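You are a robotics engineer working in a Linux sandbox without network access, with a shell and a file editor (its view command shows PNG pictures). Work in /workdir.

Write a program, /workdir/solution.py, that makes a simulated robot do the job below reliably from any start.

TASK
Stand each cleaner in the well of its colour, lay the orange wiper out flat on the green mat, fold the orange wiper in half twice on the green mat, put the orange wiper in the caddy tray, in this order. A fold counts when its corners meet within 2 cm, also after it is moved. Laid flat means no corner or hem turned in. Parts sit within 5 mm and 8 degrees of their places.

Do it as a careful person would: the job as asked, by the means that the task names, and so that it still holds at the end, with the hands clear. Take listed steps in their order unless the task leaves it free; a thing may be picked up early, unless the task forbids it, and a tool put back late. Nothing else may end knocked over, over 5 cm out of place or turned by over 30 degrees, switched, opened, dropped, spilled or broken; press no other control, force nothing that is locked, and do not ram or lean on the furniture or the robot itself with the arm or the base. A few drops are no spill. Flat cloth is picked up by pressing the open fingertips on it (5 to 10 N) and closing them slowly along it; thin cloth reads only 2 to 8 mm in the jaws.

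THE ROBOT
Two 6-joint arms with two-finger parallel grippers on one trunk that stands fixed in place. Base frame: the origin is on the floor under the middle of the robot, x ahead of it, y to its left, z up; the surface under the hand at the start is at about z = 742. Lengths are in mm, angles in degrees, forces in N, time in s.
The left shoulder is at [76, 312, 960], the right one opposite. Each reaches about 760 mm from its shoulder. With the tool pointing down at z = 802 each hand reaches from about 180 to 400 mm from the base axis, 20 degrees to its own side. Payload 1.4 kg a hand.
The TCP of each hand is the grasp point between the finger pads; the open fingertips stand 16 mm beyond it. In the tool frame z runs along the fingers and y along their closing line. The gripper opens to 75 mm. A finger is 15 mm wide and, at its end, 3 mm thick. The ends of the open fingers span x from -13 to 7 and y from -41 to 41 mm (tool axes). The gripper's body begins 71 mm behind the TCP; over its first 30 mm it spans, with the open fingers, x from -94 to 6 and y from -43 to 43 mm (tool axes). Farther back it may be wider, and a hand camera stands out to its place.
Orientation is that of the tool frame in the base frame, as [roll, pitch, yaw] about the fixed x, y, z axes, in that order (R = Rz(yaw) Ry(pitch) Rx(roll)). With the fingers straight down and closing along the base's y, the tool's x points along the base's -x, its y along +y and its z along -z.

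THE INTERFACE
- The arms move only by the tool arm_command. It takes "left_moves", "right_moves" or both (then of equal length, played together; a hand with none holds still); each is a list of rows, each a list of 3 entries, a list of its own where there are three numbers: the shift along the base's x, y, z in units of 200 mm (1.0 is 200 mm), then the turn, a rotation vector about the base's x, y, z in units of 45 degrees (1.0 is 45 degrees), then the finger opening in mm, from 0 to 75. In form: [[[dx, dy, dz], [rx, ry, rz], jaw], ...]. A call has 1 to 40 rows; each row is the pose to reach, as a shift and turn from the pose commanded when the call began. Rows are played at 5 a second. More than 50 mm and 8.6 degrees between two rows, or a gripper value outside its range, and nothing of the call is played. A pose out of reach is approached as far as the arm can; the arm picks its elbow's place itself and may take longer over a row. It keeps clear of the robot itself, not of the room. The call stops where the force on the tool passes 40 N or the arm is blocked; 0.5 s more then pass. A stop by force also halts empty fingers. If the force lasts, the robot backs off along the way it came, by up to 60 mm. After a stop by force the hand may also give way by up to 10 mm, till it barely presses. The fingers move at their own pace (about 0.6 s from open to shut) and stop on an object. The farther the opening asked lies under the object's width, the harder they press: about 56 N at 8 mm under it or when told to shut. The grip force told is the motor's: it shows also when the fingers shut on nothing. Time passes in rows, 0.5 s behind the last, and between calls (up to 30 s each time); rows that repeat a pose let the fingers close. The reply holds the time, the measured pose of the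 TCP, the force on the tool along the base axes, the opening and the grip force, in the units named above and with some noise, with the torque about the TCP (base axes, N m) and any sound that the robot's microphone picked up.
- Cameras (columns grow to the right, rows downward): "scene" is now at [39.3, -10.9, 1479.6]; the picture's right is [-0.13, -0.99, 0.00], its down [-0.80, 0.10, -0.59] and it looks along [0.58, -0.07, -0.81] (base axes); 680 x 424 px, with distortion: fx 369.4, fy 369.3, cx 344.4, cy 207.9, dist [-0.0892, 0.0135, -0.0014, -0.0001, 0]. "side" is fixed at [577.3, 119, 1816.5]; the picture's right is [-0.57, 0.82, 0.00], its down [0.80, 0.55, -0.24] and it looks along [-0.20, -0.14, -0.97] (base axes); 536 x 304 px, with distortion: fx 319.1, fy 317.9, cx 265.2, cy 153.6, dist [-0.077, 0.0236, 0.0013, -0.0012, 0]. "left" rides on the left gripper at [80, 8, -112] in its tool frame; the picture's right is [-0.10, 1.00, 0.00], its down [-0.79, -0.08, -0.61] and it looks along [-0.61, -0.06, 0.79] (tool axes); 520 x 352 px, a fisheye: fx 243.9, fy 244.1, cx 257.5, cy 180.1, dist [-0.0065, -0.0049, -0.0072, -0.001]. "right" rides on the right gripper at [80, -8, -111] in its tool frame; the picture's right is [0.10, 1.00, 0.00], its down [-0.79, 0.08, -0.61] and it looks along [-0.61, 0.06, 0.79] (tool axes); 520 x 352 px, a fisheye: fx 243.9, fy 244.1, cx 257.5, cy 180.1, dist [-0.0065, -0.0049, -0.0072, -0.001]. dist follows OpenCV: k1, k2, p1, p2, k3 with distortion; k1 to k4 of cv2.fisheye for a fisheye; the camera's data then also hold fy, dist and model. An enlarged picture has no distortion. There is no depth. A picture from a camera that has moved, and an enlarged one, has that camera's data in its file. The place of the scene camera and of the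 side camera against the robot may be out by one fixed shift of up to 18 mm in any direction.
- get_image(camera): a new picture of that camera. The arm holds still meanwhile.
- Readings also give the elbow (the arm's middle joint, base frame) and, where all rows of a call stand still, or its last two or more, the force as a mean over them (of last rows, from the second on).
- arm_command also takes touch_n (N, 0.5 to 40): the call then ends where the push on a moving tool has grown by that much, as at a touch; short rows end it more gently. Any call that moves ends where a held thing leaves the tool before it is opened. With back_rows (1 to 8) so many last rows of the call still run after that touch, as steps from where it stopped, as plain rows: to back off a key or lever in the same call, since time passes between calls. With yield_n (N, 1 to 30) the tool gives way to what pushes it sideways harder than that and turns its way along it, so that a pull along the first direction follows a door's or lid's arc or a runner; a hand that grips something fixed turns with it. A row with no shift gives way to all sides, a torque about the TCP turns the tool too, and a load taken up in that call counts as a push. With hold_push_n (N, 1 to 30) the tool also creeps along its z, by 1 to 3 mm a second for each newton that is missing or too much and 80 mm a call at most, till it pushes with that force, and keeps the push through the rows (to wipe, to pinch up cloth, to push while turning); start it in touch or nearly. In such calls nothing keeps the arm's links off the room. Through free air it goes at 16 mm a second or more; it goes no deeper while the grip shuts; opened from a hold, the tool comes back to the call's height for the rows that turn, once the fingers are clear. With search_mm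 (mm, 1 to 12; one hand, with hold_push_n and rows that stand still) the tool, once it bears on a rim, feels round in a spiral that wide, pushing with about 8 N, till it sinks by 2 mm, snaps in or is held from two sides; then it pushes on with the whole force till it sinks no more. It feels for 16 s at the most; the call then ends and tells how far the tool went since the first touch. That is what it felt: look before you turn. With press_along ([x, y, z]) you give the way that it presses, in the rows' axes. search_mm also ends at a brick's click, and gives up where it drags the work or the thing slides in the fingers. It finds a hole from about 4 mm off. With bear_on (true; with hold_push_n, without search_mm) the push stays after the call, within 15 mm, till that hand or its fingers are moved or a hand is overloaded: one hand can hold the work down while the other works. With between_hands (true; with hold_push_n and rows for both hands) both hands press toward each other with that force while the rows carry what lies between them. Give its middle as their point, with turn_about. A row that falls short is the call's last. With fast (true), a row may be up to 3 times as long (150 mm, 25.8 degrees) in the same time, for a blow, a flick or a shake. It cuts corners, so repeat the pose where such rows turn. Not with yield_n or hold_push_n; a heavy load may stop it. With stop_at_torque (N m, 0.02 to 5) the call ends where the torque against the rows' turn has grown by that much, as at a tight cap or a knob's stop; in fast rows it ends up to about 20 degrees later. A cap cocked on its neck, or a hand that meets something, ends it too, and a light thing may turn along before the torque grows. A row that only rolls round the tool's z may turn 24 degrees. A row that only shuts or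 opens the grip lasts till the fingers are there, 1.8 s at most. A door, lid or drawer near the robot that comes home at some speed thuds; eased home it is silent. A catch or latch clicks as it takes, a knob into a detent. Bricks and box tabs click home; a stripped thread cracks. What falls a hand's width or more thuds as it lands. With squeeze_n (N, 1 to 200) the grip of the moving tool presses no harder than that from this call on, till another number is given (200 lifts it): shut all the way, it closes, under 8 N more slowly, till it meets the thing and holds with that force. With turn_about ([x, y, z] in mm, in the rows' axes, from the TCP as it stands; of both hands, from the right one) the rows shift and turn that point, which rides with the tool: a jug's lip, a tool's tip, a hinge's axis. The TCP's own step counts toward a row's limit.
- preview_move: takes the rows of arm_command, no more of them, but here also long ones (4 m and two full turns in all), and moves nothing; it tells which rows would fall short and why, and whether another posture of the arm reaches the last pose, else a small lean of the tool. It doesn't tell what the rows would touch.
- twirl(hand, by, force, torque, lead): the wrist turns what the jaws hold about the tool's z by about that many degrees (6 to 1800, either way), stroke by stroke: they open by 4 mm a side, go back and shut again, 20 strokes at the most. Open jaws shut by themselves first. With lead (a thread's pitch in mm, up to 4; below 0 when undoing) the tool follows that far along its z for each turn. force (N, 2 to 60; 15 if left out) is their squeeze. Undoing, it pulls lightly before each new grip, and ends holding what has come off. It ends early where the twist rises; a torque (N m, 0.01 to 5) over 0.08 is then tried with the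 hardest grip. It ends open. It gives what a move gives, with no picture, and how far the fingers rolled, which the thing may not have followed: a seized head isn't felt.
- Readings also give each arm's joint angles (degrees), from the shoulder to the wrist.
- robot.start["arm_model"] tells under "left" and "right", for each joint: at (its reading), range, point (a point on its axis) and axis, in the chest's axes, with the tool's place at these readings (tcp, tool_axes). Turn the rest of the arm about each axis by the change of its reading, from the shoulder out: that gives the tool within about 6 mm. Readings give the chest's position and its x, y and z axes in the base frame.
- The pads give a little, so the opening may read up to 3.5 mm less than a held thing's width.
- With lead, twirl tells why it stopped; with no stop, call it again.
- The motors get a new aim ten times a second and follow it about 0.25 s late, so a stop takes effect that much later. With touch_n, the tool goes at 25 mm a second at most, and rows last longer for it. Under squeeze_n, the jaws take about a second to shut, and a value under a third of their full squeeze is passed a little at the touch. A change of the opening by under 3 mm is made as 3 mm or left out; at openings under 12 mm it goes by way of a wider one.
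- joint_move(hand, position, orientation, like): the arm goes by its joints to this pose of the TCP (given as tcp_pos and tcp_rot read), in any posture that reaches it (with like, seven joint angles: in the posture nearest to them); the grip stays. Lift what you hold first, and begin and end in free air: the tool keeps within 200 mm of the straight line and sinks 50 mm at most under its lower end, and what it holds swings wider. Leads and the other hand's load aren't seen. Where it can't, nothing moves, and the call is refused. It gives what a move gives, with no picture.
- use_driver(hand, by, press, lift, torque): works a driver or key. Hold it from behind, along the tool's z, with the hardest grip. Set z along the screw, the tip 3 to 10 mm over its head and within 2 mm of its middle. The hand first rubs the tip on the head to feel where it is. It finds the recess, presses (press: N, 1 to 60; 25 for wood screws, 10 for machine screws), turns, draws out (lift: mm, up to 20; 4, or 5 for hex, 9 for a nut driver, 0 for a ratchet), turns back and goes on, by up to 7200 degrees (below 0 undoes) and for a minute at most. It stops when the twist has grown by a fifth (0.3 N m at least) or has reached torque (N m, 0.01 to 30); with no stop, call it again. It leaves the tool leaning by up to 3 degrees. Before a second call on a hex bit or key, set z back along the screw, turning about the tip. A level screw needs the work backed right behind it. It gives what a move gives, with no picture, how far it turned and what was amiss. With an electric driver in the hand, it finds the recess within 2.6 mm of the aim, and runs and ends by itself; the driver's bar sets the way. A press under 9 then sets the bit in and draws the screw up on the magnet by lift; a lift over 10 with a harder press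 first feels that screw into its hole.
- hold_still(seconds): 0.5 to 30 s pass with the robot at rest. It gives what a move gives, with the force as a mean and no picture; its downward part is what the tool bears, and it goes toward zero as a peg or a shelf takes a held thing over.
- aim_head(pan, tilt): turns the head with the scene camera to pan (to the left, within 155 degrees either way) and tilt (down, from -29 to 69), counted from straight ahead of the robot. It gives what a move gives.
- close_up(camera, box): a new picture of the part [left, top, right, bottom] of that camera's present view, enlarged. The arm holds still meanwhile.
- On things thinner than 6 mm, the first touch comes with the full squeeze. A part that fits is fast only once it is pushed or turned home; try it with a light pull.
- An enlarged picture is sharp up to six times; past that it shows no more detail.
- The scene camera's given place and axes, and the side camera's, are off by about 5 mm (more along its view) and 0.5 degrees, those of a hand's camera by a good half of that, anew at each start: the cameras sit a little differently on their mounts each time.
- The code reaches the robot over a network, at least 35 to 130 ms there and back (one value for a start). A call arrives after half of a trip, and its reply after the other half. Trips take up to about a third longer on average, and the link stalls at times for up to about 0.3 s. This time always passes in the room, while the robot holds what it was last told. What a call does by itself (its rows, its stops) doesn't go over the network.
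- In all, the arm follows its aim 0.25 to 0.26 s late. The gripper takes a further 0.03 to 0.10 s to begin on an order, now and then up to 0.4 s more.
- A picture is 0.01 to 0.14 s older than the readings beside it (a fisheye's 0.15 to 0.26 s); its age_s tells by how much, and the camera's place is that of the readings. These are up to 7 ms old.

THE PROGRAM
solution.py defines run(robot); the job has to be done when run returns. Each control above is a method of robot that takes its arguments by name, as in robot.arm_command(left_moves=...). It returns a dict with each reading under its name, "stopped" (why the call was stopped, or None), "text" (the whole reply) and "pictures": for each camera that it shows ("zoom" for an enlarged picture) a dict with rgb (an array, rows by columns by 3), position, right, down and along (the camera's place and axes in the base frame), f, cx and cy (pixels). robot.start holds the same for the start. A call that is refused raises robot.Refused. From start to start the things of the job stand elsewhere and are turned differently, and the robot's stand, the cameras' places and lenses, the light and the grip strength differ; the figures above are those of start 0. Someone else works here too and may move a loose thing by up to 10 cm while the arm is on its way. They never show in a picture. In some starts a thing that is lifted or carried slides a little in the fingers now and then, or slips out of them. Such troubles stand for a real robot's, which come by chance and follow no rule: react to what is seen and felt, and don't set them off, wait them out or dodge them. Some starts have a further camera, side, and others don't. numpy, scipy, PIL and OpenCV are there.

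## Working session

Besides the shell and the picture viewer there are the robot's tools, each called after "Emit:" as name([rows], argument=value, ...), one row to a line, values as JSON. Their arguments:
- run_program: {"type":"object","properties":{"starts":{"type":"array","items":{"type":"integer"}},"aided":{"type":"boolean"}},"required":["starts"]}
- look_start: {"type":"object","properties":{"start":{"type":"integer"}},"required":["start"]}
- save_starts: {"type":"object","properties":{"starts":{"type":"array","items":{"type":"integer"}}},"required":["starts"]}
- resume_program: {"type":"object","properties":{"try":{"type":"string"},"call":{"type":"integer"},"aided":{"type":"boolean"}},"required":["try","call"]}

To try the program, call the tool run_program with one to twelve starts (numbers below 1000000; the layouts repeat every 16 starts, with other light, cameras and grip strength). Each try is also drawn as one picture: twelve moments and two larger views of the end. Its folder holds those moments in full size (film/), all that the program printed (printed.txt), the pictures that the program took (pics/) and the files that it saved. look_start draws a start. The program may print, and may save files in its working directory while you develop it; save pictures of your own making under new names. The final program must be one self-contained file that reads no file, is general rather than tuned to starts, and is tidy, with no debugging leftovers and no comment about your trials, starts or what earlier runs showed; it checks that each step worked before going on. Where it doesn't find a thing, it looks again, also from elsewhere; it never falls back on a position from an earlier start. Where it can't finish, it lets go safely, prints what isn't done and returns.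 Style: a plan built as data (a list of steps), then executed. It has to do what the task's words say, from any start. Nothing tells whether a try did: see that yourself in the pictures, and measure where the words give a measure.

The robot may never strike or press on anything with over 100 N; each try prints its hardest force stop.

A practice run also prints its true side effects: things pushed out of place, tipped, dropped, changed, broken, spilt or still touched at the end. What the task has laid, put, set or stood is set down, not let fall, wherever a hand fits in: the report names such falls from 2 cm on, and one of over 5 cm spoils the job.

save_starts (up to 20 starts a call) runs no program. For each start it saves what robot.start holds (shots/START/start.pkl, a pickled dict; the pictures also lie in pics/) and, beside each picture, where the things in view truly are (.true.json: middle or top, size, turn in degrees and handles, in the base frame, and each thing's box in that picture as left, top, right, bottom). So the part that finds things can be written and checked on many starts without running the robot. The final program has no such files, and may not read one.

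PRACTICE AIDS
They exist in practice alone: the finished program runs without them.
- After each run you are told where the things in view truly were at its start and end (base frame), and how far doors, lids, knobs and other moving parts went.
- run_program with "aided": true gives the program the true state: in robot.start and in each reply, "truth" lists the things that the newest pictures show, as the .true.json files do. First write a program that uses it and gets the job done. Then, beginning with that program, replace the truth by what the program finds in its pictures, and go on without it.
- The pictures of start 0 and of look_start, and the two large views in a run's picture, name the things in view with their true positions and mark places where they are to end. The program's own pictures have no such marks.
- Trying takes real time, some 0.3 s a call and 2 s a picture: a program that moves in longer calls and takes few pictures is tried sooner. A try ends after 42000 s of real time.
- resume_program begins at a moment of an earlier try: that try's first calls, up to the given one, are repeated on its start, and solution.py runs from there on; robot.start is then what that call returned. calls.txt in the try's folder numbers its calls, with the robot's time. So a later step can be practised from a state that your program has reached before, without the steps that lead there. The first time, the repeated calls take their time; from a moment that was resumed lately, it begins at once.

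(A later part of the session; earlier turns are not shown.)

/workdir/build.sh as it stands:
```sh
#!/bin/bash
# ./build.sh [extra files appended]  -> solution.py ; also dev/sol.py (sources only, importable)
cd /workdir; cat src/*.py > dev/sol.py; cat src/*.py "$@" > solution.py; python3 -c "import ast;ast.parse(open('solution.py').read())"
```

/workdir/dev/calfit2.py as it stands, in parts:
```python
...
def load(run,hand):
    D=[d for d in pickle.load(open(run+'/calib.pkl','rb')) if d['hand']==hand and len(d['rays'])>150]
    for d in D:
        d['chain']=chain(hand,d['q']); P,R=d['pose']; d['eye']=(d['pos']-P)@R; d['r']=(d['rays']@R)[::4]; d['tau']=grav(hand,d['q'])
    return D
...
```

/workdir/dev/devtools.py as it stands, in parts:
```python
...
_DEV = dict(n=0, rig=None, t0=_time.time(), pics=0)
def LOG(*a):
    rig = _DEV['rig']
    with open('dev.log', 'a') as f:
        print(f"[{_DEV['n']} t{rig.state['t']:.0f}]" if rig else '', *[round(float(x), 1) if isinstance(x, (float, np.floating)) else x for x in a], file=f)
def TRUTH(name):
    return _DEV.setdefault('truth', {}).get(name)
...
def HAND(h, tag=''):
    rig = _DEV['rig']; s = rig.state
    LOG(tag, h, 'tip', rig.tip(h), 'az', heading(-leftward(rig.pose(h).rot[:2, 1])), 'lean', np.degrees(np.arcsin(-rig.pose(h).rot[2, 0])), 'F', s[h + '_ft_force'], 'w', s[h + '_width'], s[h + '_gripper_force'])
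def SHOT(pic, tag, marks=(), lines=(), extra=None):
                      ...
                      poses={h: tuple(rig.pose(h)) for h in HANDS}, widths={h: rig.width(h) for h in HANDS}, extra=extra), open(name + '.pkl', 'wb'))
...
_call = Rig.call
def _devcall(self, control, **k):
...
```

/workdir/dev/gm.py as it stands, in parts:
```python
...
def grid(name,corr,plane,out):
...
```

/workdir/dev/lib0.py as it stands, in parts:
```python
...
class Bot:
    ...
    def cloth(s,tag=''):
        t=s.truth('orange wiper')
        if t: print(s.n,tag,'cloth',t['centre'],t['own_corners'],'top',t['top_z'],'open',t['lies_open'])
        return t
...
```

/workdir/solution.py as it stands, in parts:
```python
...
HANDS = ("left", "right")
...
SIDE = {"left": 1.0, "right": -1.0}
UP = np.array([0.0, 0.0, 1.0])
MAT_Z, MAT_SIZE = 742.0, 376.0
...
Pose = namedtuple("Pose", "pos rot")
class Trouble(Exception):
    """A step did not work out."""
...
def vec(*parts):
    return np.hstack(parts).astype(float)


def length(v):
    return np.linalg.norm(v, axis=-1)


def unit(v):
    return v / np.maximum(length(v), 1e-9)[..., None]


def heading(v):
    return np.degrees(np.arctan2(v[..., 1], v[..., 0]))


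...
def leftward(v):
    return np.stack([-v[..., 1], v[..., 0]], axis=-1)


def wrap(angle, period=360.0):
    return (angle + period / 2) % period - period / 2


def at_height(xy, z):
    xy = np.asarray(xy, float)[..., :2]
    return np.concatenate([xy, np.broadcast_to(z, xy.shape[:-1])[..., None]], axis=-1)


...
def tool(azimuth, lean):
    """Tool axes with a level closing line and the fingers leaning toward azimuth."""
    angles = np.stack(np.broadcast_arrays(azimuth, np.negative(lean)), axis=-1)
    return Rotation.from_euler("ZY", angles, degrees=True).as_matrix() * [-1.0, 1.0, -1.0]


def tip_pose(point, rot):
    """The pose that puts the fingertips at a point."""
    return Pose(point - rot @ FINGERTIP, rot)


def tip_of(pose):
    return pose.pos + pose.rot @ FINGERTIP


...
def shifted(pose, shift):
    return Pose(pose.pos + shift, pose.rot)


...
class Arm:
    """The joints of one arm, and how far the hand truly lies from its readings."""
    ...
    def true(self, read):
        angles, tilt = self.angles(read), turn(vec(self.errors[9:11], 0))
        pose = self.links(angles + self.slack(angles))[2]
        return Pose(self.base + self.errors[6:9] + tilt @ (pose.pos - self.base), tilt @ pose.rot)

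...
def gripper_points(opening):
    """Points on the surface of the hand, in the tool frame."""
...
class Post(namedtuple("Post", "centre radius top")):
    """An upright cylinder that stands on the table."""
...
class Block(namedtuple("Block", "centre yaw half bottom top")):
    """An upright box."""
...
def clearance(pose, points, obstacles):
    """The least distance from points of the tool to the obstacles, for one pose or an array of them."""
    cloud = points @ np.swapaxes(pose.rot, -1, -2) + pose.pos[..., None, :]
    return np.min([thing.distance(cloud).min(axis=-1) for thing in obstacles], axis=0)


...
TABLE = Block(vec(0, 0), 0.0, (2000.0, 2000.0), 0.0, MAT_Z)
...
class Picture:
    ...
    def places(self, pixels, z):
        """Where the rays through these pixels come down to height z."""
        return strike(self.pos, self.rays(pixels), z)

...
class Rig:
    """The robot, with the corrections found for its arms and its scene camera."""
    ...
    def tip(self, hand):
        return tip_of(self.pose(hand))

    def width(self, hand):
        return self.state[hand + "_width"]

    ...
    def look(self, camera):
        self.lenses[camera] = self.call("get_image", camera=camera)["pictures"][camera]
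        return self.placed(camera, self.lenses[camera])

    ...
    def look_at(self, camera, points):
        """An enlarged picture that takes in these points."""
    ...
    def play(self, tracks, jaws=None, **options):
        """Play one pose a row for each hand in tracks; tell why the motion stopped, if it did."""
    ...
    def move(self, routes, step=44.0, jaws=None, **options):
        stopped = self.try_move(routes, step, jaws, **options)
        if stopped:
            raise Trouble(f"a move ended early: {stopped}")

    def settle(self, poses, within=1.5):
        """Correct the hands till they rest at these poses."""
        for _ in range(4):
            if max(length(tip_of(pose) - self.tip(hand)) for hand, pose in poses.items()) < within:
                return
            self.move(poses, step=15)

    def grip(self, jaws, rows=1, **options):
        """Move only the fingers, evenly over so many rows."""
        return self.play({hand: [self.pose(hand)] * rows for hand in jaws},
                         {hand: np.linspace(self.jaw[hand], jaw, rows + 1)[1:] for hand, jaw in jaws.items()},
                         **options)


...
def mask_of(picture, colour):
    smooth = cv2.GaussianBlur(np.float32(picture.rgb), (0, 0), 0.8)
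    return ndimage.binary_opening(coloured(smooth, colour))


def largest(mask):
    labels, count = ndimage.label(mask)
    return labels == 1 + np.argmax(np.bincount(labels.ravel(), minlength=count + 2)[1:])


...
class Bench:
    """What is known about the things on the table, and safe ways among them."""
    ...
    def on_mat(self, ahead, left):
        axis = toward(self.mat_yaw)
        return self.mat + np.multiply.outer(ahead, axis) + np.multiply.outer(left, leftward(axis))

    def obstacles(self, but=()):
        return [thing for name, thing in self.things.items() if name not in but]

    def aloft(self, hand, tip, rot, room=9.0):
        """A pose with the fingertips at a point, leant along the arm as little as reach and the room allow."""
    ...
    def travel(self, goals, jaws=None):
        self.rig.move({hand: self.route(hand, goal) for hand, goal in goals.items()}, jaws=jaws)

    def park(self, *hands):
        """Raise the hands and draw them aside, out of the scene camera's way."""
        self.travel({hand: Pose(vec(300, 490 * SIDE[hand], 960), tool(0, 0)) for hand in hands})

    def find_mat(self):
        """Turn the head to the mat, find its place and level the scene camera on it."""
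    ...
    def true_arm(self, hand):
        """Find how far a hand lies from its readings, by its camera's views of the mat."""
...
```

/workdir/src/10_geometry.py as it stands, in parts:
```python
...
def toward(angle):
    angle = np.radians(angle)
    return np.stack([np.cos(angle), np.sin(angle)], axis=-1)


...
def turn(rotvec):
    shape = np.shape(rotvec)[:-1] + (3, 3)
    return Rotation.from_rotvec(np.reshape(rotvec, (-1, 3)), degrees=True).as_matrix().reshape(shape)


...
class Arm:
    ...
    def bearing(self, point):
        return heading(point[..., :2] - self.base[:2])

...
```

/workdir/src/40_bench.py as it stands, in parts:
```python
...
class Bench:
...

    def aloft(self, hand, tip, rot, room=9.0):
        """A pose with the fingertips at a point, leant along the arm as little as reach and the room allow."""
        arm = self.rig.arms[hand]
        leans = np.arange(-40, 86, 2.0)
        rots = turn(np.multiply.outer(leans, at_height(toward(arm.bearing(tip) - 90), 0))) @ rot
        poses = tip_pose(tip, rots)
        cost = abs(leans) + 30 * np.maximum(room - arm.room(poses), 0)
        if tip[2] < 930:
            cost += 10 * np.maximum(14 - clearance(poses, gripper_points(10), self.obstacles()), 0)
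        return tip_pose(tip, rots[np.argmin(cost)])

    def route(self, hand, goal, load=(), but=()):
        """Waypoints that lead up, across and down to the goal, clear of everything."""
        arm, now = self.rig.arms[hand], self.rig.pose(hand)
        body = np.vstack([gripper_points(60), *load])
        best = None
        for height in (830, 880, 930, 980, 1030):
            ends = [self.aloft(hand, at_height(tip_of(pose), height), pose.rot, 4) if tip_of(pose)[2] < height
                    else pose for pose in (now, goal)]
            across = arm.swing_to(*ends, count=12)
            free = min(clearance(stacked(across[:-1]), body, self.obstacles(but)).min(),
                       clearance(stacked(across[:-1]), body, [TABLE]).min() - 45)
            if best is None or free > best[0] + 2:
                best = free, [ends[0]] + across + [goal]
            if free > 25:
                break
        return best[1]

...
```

```bash
cd /workdir
cat > src/60_cloth.py <<'EOF'


# ---------------------------------------------------------------- the wiper

Hold = namedtuple("Hold", "spot ridge play")  # where to pinch, the wished way of the ridge and its tolerance


def inward(border, k, span=12):
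    a, b = border[(k + span) % len(border)] - border[k], border[k - span] - border[k]
    return unit(leftward(unit(a) - unit(b)))


def sharpness(border, span=12):
    """By how many degrees the outline turns at each of its points."""
    return wrap(heading(np.roll(border, -span, axis=0) - border) - heading(border - np.roll(border, span, axis=0)))


class Wiper:
    """Handling of the orange wiper."""

    def __init__(self, bench):
        self.bench, self.rig = bench, bench.rig

    def outline(self, tag="outline"):
        """The wiper's outline on the table, anticlockwise, a point every 2 mm."""
        area = at_height(self.bench.on_mat(vec(-215, -215, 260, 260), vec(-360, 260, -360, 260)), MAT_Z)
        picture = self.rig.look_at("scene", area)
        border = picture.places(outline(largest(mask_of(picture, "orange"))), MAT_Z + 3)
        if len(border) < 40:
            raise Trouble("the wiper is not to be seen")
        border = ndimage.gaussian_filter1d(border, 1.0, axis=0, mode="wrap")
        if cv2.contourArea(np.float32(border), True) < 0:
            border = border[::-1]
        closed = np.vstack([border, border[:1]])
        walked = np.cumsum(vec(0, length(np.diff(closed, axis=0))))
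        steps = np.arange(0, walked[-1], 2.0)
        border = np.stack([np.interp(steps, walked, closed[:, k]) for k in (0, 1)], axis=-1)
        SEEN(self, picture, tag, border)
        return border

    def stance(self, hand, hold, opening):
        """The pose, nearest to the one wished for, that sets both fingertips on the table."""
        azimuths, leans = np.meshgrid(np.arange(-180, 180, 5.0), np.arange(-30, 66, 5.0))
        off = abs(wrap(azimuths - hold.ridge, 180))
        poses = tip_pose(at_height(hold.spot, MAT_Z + 2), tool(azimuths.ravel(), leans.ravel()))
        room = self.rig.arms[hand].room(poses)
        cost = (0.5 * off + 2 * np.maximum(off - hold.play, 0) + 0.7 * abs(leans)
                + 0.3 * np.maximum(-SIDE[hand] * -azimuths, 0)).ravel() + 3 * np.maximum(14 - room, 0)
        body = gripper_points(opening)
        for k in sorted(np.flatnonzero(room > 4), key=cost.__getitem__):
            pose = Pose(poses.pos[k], poses.rot[k])
            if min(clearance(pose, body[body[:, 2] < -35], [TABLE]),
                   clearance(pose, body, self.bench.obstacles())) > 12:
                return pose
        raise Trouble(f"the {hand} hand cannot reach {np.round(hold.spot)}")

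    def pinch(self, holds, opening=34, push=6):
        """Press the open fingertips on the cloth and shut them; tell whether every hand has cloth."""
        rig = self.rig
        poses = {hand: self.stance(hand, hold, opening) for hand, hold in holds.items()}
        self.bench.travel({hand: shifted(pose, 20 * UP) for hand, pose in poses.items()}, dict.fromkeys(holds, opening))
        rig.settle({hand: shifted(pose, 12 * UP) for hand, pose in poses.items()}, within=2.5)
        rig.move({hand: shifted(pose, UP) for hand, pose in poses.items()}, step=12)
        for hand in holds: HAND(hand, f'down {holds[hand].spot}')
        rig.play({hand: [rig.pose(hand)] * 11 for hand in holds},
                 dict.fromkeys(holds, vec([opening] * 3, np.linspace(opening, 0, 6), 0, 0)),
                 hold_push_n=push, press_along=[0, 0, -1])
        for hand in holds: HAND(hand, 'shut')
        rig.move({hand: shifted(rig.pose(hand), 25 * UP) for hand in holds}, step=15)
        for hand in holds: HAND(hand, 'up')
        return all(rig.width(hand) > 0.5 for hand in holds)

    def carry(self, paths, azimuths=None, step=36):
        """Lead the fingertips along their paths, turning the hands to these azimuths on the first leg."""
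        routes = {}
        for hand, path in paths.items():
            now = self.rig.pose(hand)
            first = heading(-leftward(now.rot[:2, 1]))
            last = (azimuths or {}).get(hand, first)
            points, route = [tip_of(now)] + list(path), []
            for leg, (start, end) in enumerate(zip(points, points[1:])):
                for share in (0.25, 0.5, 0.75, 1.0):
                    azimuth = last if leg else first + share * (last - first)
                    route.append(self.bench.aloft(hand, start + share * (end - start), tool(azimuth, 0)))
            routes[hand] = route
        self.rig.move(routes, step)

    def let_go(self, *hands):
        rig = self.rig
        rig.grip(dict.fromkeys(hands, 30), rows=2)
        self.bench.park(*hands)
EOF
python3 - <<'EOF'
s=open('/workdir/dev/devtools.py').read()
s=s.replace('''_call = Rig.call''','''def SEEN(w, picture, tag, border):
    t = TRUTH('orange wiper'); m = TRUTH('green mat')
    d = vec(w.bench.mat - m['top'][:2], 0) if m else 0
    SHOT(picture, tag, marks=[vec(c) + d for c in t['own_corners']] if t else [], extra=dict(border=border, mat=w.bench.mat, yaw=w.bench.mat_yaw))
    if t: LOG(tag, 'corners', (np.array(t['own_corners']) + d).round().astype(int).tolist(), 'top', t['top_z'], 'open', str(t['lies_open']), 'area', str(round(cv2.contourArea(np.float32(border)) / 9e4, 2)))
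START = int(_os.getcwd().split('start')[-1].split('_')[0]) if 'start' in _os.getcwd() else 0
_call = Rig.call''')
s=s.replace("'az', heading(-rig.pose(h).rot[:, 0])","'az', heading(-leftward(rig.pose(h).rot[:2, 1]))")
open('/workdir/dev/devtools.py','w').write(s)
EOF
cat > dev/setup.py <<'EOF'

def setup(robot):
    rig = Rig(robot); bench = Bench(rig); w = Wiper(bench)
    if 'green mat' not in _DEV.get('truth', {}):
        for t in robot.start.get('truth', []): _DEV.setdefault('truth', {})[t['name']] = t
    bench.park(*HANDS); bench.find_mat(); LOG('mat', bench.mat, bench.mat_yaw, rig.scene_error.pos, TRUTH('green mat')['top'])
    d = bench.mat - TRUTH('green mat')['top'][:2]
    bench.things.update(caddy=Block(bench.on_mat(-35, 325), 0, (131, 100), 740, 778), pen=Post(bench.on_mat(65, 250), 10, 854), shirt=Post(bench.on_mat(14, -521), 125, 820))
    for n in ('contact cleaner can', 'alcohol bottle', 'swab tube', 'grease pen'):
        t = TRUTH(n)
        if t: bench.things[n] = Post(vec(t['centre'][:2]) + d, t['size'][0] / 2, t['foot_top_z'][1])
    for h in HANDS: bench.true_arm(h)
    _pickle.dump(dict(errors={h: rig.arms[h].errors for h in HANDS}, scene=tuple(rig.scene_error), mat=bench.mat, yaw=bench.mat_yaw, things={k: (type(v).__name__, tuple(v)) for k, v in bench.things.items()}, truth=_DEV['truth']), open('state.pkl', 'wb'))
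    return rig, bench, w

def restore(robot, folder):
    rig = Rig(robot); bench = Bench(rig); w = Wiper(bench); s = _pickle.load(open(folder + '/state.pkl', 'rb'))
    for h in HANDS: rig.arms[h].errors = s['errors'][h]
    rig.scene_error = Pose(*s['scene']); bench.mat, bench.mat_yaw = s['mat'], s['yaw']; _DEV['truth'] = s['truth']; _DEV['rig'] = rig
    bench.things = {k: globals()[n](*v) for k, (n, v) in s['things'].items()}
    return rig, bench, w

def run(robot):
    try: run2(robot)
    except Trouble as e:
        LOG('TROUBLE', e); print(e)
        for h in HANDS: HAND(h, 'end')
EOF
cat > dev/expC.py <<'EOF'

def P3(bench, x, y, z): return at_height(bench.on_mat(x, y), MAT_Z + z)

def grab(w, choose, tag):
    for attempt in range(3):
        b = w.outline(tag); holds = choose(b, 6 * attempt)
        if w.pinch(holds): return b, holds
        LOG('MISS'); w.rig.move({h: shifted(w.rig.pose(h), -15 * UP) for h in holds}); w.let_go(*holds)
    raise Trouble('no grip ' + tag)

def stretch(w):
    rig = w.rig
    for _ in range(3):
        a = rig.tip('right'); way = unit(at_height(a - rig.tip('left'), 0))
        st = rig.play({'right': [rig.pose('right')] * 20}, hold_push_n=3, press_along=way.tolist())
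        gap = length(rig.tip('right') - rig.tip('left')); LOG('stretch', length(rig.tip('right') - a), 'gap', gap); HAND('left'); HAND('right')
        if length(rig.tip('right') - a) < 40 or gap > 400: break
    return gap

def pair(w, lst, az=None, step=36):
    w.carry({h: [P3(w.bench, x, y + SIDE[h] * gap / 2, z) for x, y, gap, z in lst] for h in HANDS}, az, step)

def hoist(w, x, y, z):
    rig, bench = w.rig, w.bench
    gap = length(rig.tip('left') - rig.tip('right')); now = (rig.tip('left') + rig.tip('right'))[:2] / 2
    az = {h: min((-90, 90), key=lambda a: abs(a - heading(-leftward(rig.pose(h).rot[:2, 1])))) for h in HANDS}
    az = {'left': -80, 'right': 80 if az['right'] > 0 else -80}
    w.carry({h: [at_height(rig.tip(h), MAT_Z + 130)] for h in HANDS})
    pair(w, [(x, y, gap - 10, z)], az)
    gap = stretch(w) - 6
    return gap

def run2(robot):
    rig, bench, w = setup(robot); X = lambda x: x - bench.mat[0]
    def heap(b, more):
        c = b.mean(0); k = np.argmax(length(b - c) - .5 * np.maximum(b[:, 0] - c[0], 0))
        return {'right': Hold(b[k] + unit(c - b[k]) * (26 + more), heading(c - b[k]), 90)}
    grab(w, heap, 'heap')
    w.carry({'right': [at_height(rig.tip('right'), 950), P3(bench, X(360), 170, 410)]}, {'right': 30})
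    w.carry({'right': [P3(bench, X(360), -320, 40), P3(bench, X(360), -335, 15)]})
    end = rig.tip('right')[:2]; w.let_go('right')
    def corner(b, more):
        k = np.argmax(length(b - end)); n = inward(b, k, 20)
        return {'right': Hold(b[k] + n * (20 + more), heading(n) + (90 if START % 2 else 0), 20)}
    grab(w, corner, 's1')
    w.carry({'right': [at_height(rig.tip('right'), 950), P3(bench, X(360), -330, 420)]})
    w.carry({'right': [P3(bench, X(355), -210, 370), P3(bench, X(340), 165, 40), P3(bench, X(340), 175, 15)]})
    end = rig.tip('right')[:2]; w.let_go('right')
    def apex_side(b, more):
        d = np.argmax(length(b - end)); c = np.argmax(length(b - b[d])); r = length(b - b[c])
        off = abs(wrap(heading(b - b[c]) - heading(b[d] - b[c]))); ok = (r > 305) & (r < 345)
        if not ok.any(): raise Trouble('short fan')
        p = np.argmax(np.where(ok, off, -1)); LOG('fan', r[d], 'P', r[p], off[p]); line = heading(b[p] - b[c])
        return {'left': Hold(b[c] + inward(b, c, 20) * (20 + more), line, 25), 'right': Hold(b[p] + inward(b, p) * (14 + more), line, 25)}
    grab(w, apex_side, 's2')
    gap = hoist(w, X(450), 20, 310)
    pair(w, [(X(570), 20, gap, 290)]); SHOT(rig.look('scene'), 's3hang')
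    pair(w, [(X(470), 20, gap, 240), (X(275), 20, gap, 35), (X(265), 20, gap, 15)])
    L, R = rig.tip('left')[:2], rig.tip('right')[:2]; w.let_go(*HANDS)
    def apex_far(b, more):
        c = np.argmax(b @ unit(L - R) - .3 * abs((b - L) @ leftward(unit(L - R)))); k = np.argmax((b - L) @ leftward(unit(R - L))); line = heading(b[k] - b[c]); LOG('CB', length(b[k] - b[c]))
        return {'left': Hold(b[c] + inward(b, c, 20) * (20 + more), line + 20, 25), 'right': Hold(b[k] + inward(b, k, 20) * (20 + more), line - 20, 25)}
    grab(w, apex_far, 's3')
    gap = hoist(w, X(420), 0, 325)
    pair(w, [(200, 0, gap, 305)]); SHOT(rig.look('scene'), 's4hang')
    pair(w, [(140, 0, gap, 265), (-125, 0, gap, 25), (-135, 0, gap, 10)], step=30)
    w.let_go(*HANDS)
    def far_pair(b, more):
        o = b - bench.mat; ks = {h: np.argmax(o[:, 0] + SIDE[h] * o[:, 1]) for h in HANDS}; LOG('far', length(b[ks['left']] - b[ks['right']]))
        return {h: Hold(b[k] + inward(b, k, 20) * (20 + more), -SIDE[h] * 67, 25) for h, k in ks.items()}
    grab(w, far_pair, 's4')
    gap = hoist(w, X(400), 0, 320)
    pair(w, [(X(bench.mat[0] * .5 + 35), 0, gap, 305)]); SHOT(rig.look('scene'), 's5hang')
    pair(w, [(-100, 0, gap, 260), (135, 0, gap, 25), (150, 0, gap, 10)], step=30)
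    w.let_go(*HANDS); w.outline('s5')
EOF
./build.sh dev/devtools.py dev/setup.py dev/expC.py
cat > dev/fake.py <<'EOF'
"""kinematic dry run of solution.py with a fake robot (no vision)"""
import sys,pickle,numpy as np,os
from scipy.spatial.transform import Rotation as Rt
class Fake:
    class Refused(Exception): pass
    def __init__(s,start): 
        s.start=pickle.load(open(f'/workdir/shots/{start}/start.pkl','rb')); s.s={k:v for k,v in s.start.items() if k!='pictures'}; s.check=None
    def arm_command(s,**k):
        for h in ('left','right'):
            rows=k.get(h+'_moves')
            if not rows: continue
            p0=np.array(s.s[h+'_tcp_pos']); R0=Rt.from_euler('xyz',s.s[h+'_tcp_rot'],degrees=True); p,R=p0,R0
            for d,r,j in rows:
                pn=p0+200*np.array(d); Rn=Rt.from_rotvec(45*np.array(r),degrees=True)*R0
                if np.linalg.norm(pn-p)>50 or np.degrees((Rn*R.inv()).magnitude())>8.6: raise s.Refused('step')
                p,R=pn,Rn
                if s.check: s.check(h,p,R.as_matrix(),j)
            s.s[h+'_tcp_pos']=list(p); s.s[h+'_tcp_rot']=list(R.as_euler('xyz',degrees=True)); s.s[h+'_width']=max(j,2)
        s.s['t']+=.5+len(rows or k.get('left_moves'))/5
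        return dict(s.s,stopped=None,text='')
    def __getattr__(s,n): return lambda **k: dict(s.s,stopped=None,text='',pictures=dict(s.start['pictures'],zoom=s.start['pictures']['scene']))
EOF
mkdir -p /tmp/dry && cd /tmp/dry && cat > /tmp/dry/t.py <<'EOF'
import sys,time; sys.path[:0]=['/workdir','/workdir/dev']
import solution as S, numpy as np
from fake import Fake
from solution import *
for st,mat in ((2,(410,-245)),(1,(360,-245)),(11,(360,-45))):
    r=Fake(st); rig=Rig(r); bench=Bench(rig); bench.mat=vec(mat); w=Wiper(bench); S._DEV['rig']=rig
    bench.things.update(caddy=Block(bench.on_mat(-35, 325), 0, (131, 100), 740, 778), pen=Post(bench.on_mat(65, 250), 10, 854), shirt=Post(bench.on_mat(14, -521), 125, 820))
    worst={}
    def check(h,p,R,j):
        P=rig.arms[h].true(Pose(p,R)); room=rig.arms[h].room(P); c=clearance(P,gripper_points(j),bench.obstacles())
        if room<2 or c<8: print('   ',h,tip_of(P).round(),'room',room.round(1),'clear',c.round(1))
    r.check=check
    S.setup=lambda robot:(rig,bench,w)
    def poly(pts):
        pts=bench.mat+np.array(pts,float); return np.vstack([np.linspace(a,b,int(length(b-a)/2),endpoint=False) for a,b in zip(pts,np.roll(pts,-1,0))])
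    X=lambda x:x-mat[0]
    shapes=dict(heap=poly([(0,-100),(120,-80),(110,40),(-20,30)]),s1=poly([(X(360),-350),(X(420),-100),(X(380),-20),(X(300),-120)]),s2=poly([(X(340),195),(X(270),-130),(X(360),-215),(X(420),-120)]),
      s3=poly([(X(260),190),(X(260),-160),(X(390),-200),(X(520),40)]),s4=poly([(-150,-150),(150,-150),(150,150),(-150,150)])); shapes['s5']=shapes['s4']
    def ol(tag): print(tag,round(r.s['t'])); return shapes[tag]
    w.outline=ol
    t=time.time(); bench.park(*HANDS)
    for h in HANDS:
        try: bench.true_arm(h)
        except Trouble as e: pass
        rig.arms[h].errors=Arm.USUAL_ERRORS
    run2(r); print('cpu',time.time()-t)
EOF
python3 t.py; grep down dev.log | cut -c1-130; rm dev.log
```

```text
heap 32
s1 53
    right [ 361. -560. 1151.] room -1.4 clear 341.7
    right [ 360. -575. 1162.] room -3.3 clear 348.2
    right [ 359. -559. 1155.] room -3.0 clear 346.0
    right [ 358. -527. 1142.] room -0.2 clear 338.3
s2 74
s3 101
s4 131
    left [ 529. -117.  783.] room 20.7 clear -0.8
    left [ 547. -117.  765.] room 25.8 clear -4.7
    left [ 555. -117.  757.] room 23.5 clear -6.0
    left [ 560. -117.  752.] room 12.1 clear -5.1
    left [ 560. -117.  752.] room 12.1 clear -5.1
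    left [ 560. -117.  752.] room 12.1 clear -5.1
    left [ 560. -117.  773.] room 13.3 clear -4.9
    left [ 560. -117.  815.] room 13.1 clear -4.4
s5 160
cpu 3.7292983531951904
heap 33
s1 54
    right [ 361. -560. 1151.] room -1.4 clear 339.2
    right [ 360. -575. 1162.] room -3.3 clear 346.0
    right [ 359. -559. 1155.] room -3.0 clear 343.4
    right [ 358. -527. 1142.] room -0.2 clear 338.3
s2 75
s3 102
s4 132
    left [ 476. -117.  786.] room 15.7 clear -1.6
    left [ 496. -117.  766.] room 18.1 clear -1.8
    left [ 506. -117.  755.] room 35.0 clear -4.4
    left [ 510. -117.  752.] room 41.6 clear -5.4
    left [ 510. -117.  752.] room 41.6 clear -5.4
    left [ 510. -117.  752.] room 41.6 clear -5.4
    left [ 510. -117.  773.] room 37.8 clear -5.5
    left [ 510. -117.  816.] room 26.7 clear -0.4
s5 160
cpu 3.431349515914917
heap 34
s1 56
s2 78
s3 103
s4 131
s5 157
cpu 3.8208580017089844
[30 t38] down [ 410.4 -231.2] right tip [ 410.4 -231.2  745. ] az 120.0 lean -0.0 F [0.0, -0.6, -0.6] w 34.0 0.1
[39 t58] down [ 377.9 -284.9] right tip [ 377.9 -284.9  745. ] az 85.0 lean 0.0 F [0.0, -0.6, -0.6] w 34.0 0.1
[48 t80] down [340.4 -70. ] left tip [340.4 -70.  745. ] az -100.0 lean -0.0 F [0.4, 0.7, -0.2] w 34.0 0.1
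[48 t80] down [ 289.2 -352.5] right tip [ 289.2 -352.5  745. ] az 80.0 lean 0.0 F [0.0, -0.6, -0.6] w 34.0 0.1
[61 t107] down [270.  -72.3] left tip [270.  -72.3 745. ] az -10.0 lean -10.0 F [0.4, 0.7, -0.2] w 34.0 0.1
[61 t107] down [ 500.8 -210.4] right tip [ 500.8 -210.4  745. ] az 120.0 lean 0.0 F [0.0, -0.6, -0.6] w 34.0 0.1
[74 t137] down [ 545.9 -109.1] left tip [ 545.9 -109.1  745. ] az -20.0 lean 40.0 F [0.4, 0.7, -0.2] w 34.0 0.1
[74 t137] down [ 545.9 -380.9] right tip [ 545.9 -380.9  745. ] az 65.0 lean -0.0 F [0.0, -0.6, -0.6] w 34.0 0.1
[114 t39] down [ 360.4 -231.2] right tip [ 360.4 -231.2  745. ] az 125.0 lean -0.0 F [0.0, 0.3, -0.4] w 34.0 0.1
[123 t59] down [ 377.9 -284.9] right tip [ 377.9 -284.9  745. ] az 85.0 lean 0.0 F [0.0, 0.3, -0.4] w 34.0 0.1
[132 t81] down [340.4 -70. ] left tip [340.4 -70.  745. ] az -100.0 lean -0.0 F [-0.4, 0.5, -0.2] w 34.0 0.1
[132 t81] down [ 289.2 -352.5] right tip [ 289.2 -352.5  745. ] az 80.0 lean 0.0 F [0.0, 0.3, -0.4] w 34.0 0.1
[145 t108] down [270.  -72.3] left tip [270.  -72.3 745. ] az -10.0 lean -10.0 F [-0.4, 0.5, -0.2] w 34.0 0.1
[145 t108] down [ 500.8 -210.4] right tip [ 500.8 -210.4  745. ] az 120.0 lean 0.0 F [0.0, 0.3, -0.4] w 34.0 0.1
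[158 t137] down [ 495.9 -109.1] left tip [ 495.9 -109.1  745. ] az -90.0 lean 40.0 F [-0.4, 0.5, -0.2] w 34.0 0.1
[158 t137] down [ 495.9 -380.9] right tip [ 495.9 -380.9  745. ] az 65.0 lean -0.0 F [0.0, 0.3, -0.4] w 34.0 0.1
[198 t40] down [360.4 -31.2] right tip [360.4 -31.2 745. ] az 140.0 lean 0.0 F [0.2, -0.5, -0.5] w 34.0 0.1
[207 t61] down [377.9 -84.9] right tip [377.9 -84.9 745. ] az 85.0 lean -0.0 F [0.2, -0.5, -0.5] w 34.0 0.1
[216 t83] down [340.4 130. ] left tip [340.4 130.  745. ] az -100.0 lean 0.0 F [1.0, 0.0, 0.6] w 34.0 0.0
[216 t83] down [ 289.2 -152.5] right tip [ 289.2 -152.5  745. ] az 80.0 lean 0.0 F [0.2, -0.5, -0.5] w 34.0 0.1
[229 t109] down [270.  127.7] left tip [270.  127.7 745. ] az -10.0 lean -10.0 F [1.0, 0.0, 0.6] w 34.0 0.0
[229 t109] down [500.8 -10.4] right tip [500.8 -10.4 745. ] az 135.0 lean 0.0 F [0.2, -0.5, -0.5] w 34.0 0.1
[242 t136] down [495.9  90.9] left tip [495.9  90.9 745. ] az -65.0 lean -0.0 F [1.0, 0.0, 0.6] w 34.0 0.0
[242 t136] down [ 495.9 -180.9] right tip [ 495.9 -180.9  745. ] az 65.0 lean -0.0 F [0.2, -0.5, -0.5] w 34.0 0.1
```

```bash
cd /workdir && python3 - <<'EOF'
s=open('src/40_bench.py').read()
a=s.index('    def aloft('); b=s.index('    def route(')
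s=s[:a]+'''    def cheapest(self, poses, cost, opening, gap=12.0):
        """Of an array of poses, the one of least cost that leaves a gap to everything, or None."""
        body = gripper_points(opening)
        order = np.argsort(cost)[:np.isfinite(cost).sum()]
        for part in np.split(order, np.arange(8, len(order), 64)):
            some = Pose(poses.pos[part], poses.rot[part])
            clear = np.minimum(clearance(some, body, self.obstacles()), clearance(some, body[body[:, 2] < -35], [TABLE]))
            if np.any(clear > gap):
                return Pose(*(field[np.argmax(clear > gap)] for field in some))
        return None

    def aloft(self, hand, tip, rot, room=9.0):
        """A pose with the fingertips at a point, turned from rot as little as reach and the room allow."""
        arm = self.rig.arms[hand]
        leans, swivels = (grid.ravel() for grid in np.meshgrid(np.arange(-42, 88, 3.0), np.arange(-72, 73, 6.0)))
        hinge = at_height(toward(arm.bearing(tip) - 90), 0)
        poses = tip_pose(tip, turn(np.outer(leans, hinge)) @ turn(np.outer(swivels, UP)) @ rot)
        cost = np.hypot(leans, 1.5 * swivels) + 15 * np.maximum(room - arm.room(poses), 0)
        return self.cheapest(poses, np.where(cost < cost.min() + 120, cost, np.inf), 20) or tip_pose(tip, poses.rot[np.argmin(cost)])

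'''+s[b:]
open('src/40_bench.py','w').write(s)
s=open('src/60_cloth.py').read()
a=s.index('        azimuths, leans = np.meshgrid'); b=s.index('    def pinch(')
s=s[:a]+'''        arm = self.rig.arms[hand]
        azimuths, leans = (grid.ravel() for grid in np.meshgrid(np.arange(-180, 180, 5.0), np.arange(-30, 66, 5.0)))
        off = abs(wrap(azimuths - hold.ridge, 180))
        poses = tip_pose(at_height(hold.spot, MAT_Z + 2), tool(azimuths, leans))
        room = arm.room(poses)
        cost = (off * 10 / hold.play + 1.5 * np.maximum(off - hold.play, 0) + 0.7 * abs(leans)
                + 0.2 * abs(azimuths + 30 * SIDE[hand]) + 3 * np.maximum(14 - room, 0))
        pose = self.bench.cheapest(poses, np.where(room > 4, cost, np.inf), opening)
        if pose is None:
            raise Trouble(f"the {hand} hand cannot reach {np.round(hold.spot)}")
        return pose

'''+s[b:]
open('src/60_cloth.py','w').write(s)
EOF
./build.sh dev/devtools.py dev/setup.py dev/expC.py; cd /tmp/dry; python3 t.py; grep down dev.log | cut -c1-100; rm dev.log
```

```text
heap 33
s1 51
s2 71
s3 98
s4 128
    left [ 523. -117.  789.] room 16.5 clear 1.6
s5 157
cpu 3.750623941421509
heap 33
s1 51
s2 72
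s3 99
s4 128
    left [ 485. -117.  777.] room 10.8 clear 7.5
s5 156
cpu 3.2970006465911865
heap 34
s1 53
s2 75
s3 100
s4 128
s5 154
cpu 3.8443188667297363
[30 t37] down [ 410.4 -231.2] right tip [ 410.4 -231.2  745. ] az 30.0 lean -0.0 F [0.0, -0.6, -0.6]
[39 t55] down [ 377.9 -284.9] right tip [ 377.9 -284.9  745. ] az 85.0 lean 0.0 F [0.0, -0.6, -0.6] 
[48 t77] down [340.4 -70. ] left tip [340.4 -70.  745. ] az -100.0 lean -0.0 F [0.4, 0.7, -0.2] w 34
[48 t77] down [ 289.2 -352.5] right tip [ 289.2 -352.5  745. ] az 75.0 lean 0.0 F [0.0, -0.6, -0.6] 
[61 t104] down [270.  -72.3] left tip [270.  -72.3 745. ] az -10.0 lean -10.0 F [0.4, 0.7, -0.2] w 3
[61 t104] down [ 500.8 -210.4] right tip [ 500.8 -210.4  745. ] az -50.0 lean -0.0 F [0.0, -0.6, -0.
[74 t134] down [ 545.9 -109.1] left tip [ 545.9 -109.1  745. ] az -20.0 lean 40.0 F [0.4, 0.7, -0.2]
[74 t134] down [ 545.9 -380.9] right tip [ 545.9 -380.9  745. ] az 65.0 lean -0.0 F [0.0, -0.6, -0.6
[114 t37] down [ 360.4 -231.2] right tip [ 360.4 -231.2  745. ] az 30.0 lean 0.0 F [0.0, 0.3, -0.4] 
[123 t56] down [ 377.9 -284.9] right tip [ 377.9 -284.9  745. ] az 85.0 lean 0.0 F [0.0, 0.3, -0.4] 
[132 t77] down [340.4 -70. ] left tip [340.4 -70.  745. ] az -100.0 lean -0.0 F [-0.4, 0.5, -0.2] w 
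[132 t77] down [ 289.2 -352.5] right tip [ 289.2 -352.5  745. ] az 75.0 lean 0.0 F [0.0, 0.3, -0.4] 
[145 t104] down [270.  -72.3] left tip [270.  -72.3 745. ] az -10.0 lean -10.0 F [-0.4, 0.5, -0.2] w
[145 t104] down [ 500.8 -210.4] right tip [ 500.8 -210.4  745. ] az -50.0 lean -0.0 F [0.0, 0.3, -0.
[158 t133] down [ 495.9 -109.1] left tip [ 495.9 -109.1  745. ] az -35.0 lean 30.0 F [-0.4, 0.5, -0.
[158 t133] down [ 495.9 -380.9] right tip [ 495.9 -380.9  745. ] az 65.0 lean -0.0 F [0.0, 0.3, -0.4
[198 t39] down [360.4 -31.2] right tip [360.4 -31.2 745. ] az 30.0 lean -0.0 F [0.2, -0.5, -0.5] w 3
[207 t57] down [377.9 -84.9] right tip [377.9 -84.9 745. ] az 85.0 lean -0.0 F [0.2, -0.5, -0.5] w 3
[216 t80] down [340.4 130. ] left tip [340.4 130.  745. ] az -100.0 lean 0.0 F [1.0, 0.0, 0.6] w 34.
[216 t80] down [ 289.2 -152.5] right tip [ 289.2 -152.5  745. ] az 75.0 lean 0.0 F [0.2, -0.5, -0.5]
[229 t106] down [270.  127.7] left tip [270.  127.7 745. ] az -10.0 lean -10.0 F [1.0, 0.0, 0.6] w 3
[229 t106] down [500.8 -10.4] right tip [500.8 -10.4 745. ] az 135.0 lean 0.0 F [0.2, -0.5, -0.5] w 
[242 t133] down [495.9  90.9] left tip [495.9  90.9 745. ] az -65.0 lean -0.0 F [1.0, 0.0, 0.6] w 34
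[242 t133] down [ 495.9 -180.9] right tip [ 495.9 -180.9  745. ] az 65.0 lean -0.0 F [0.2, -0.5, -0.
```

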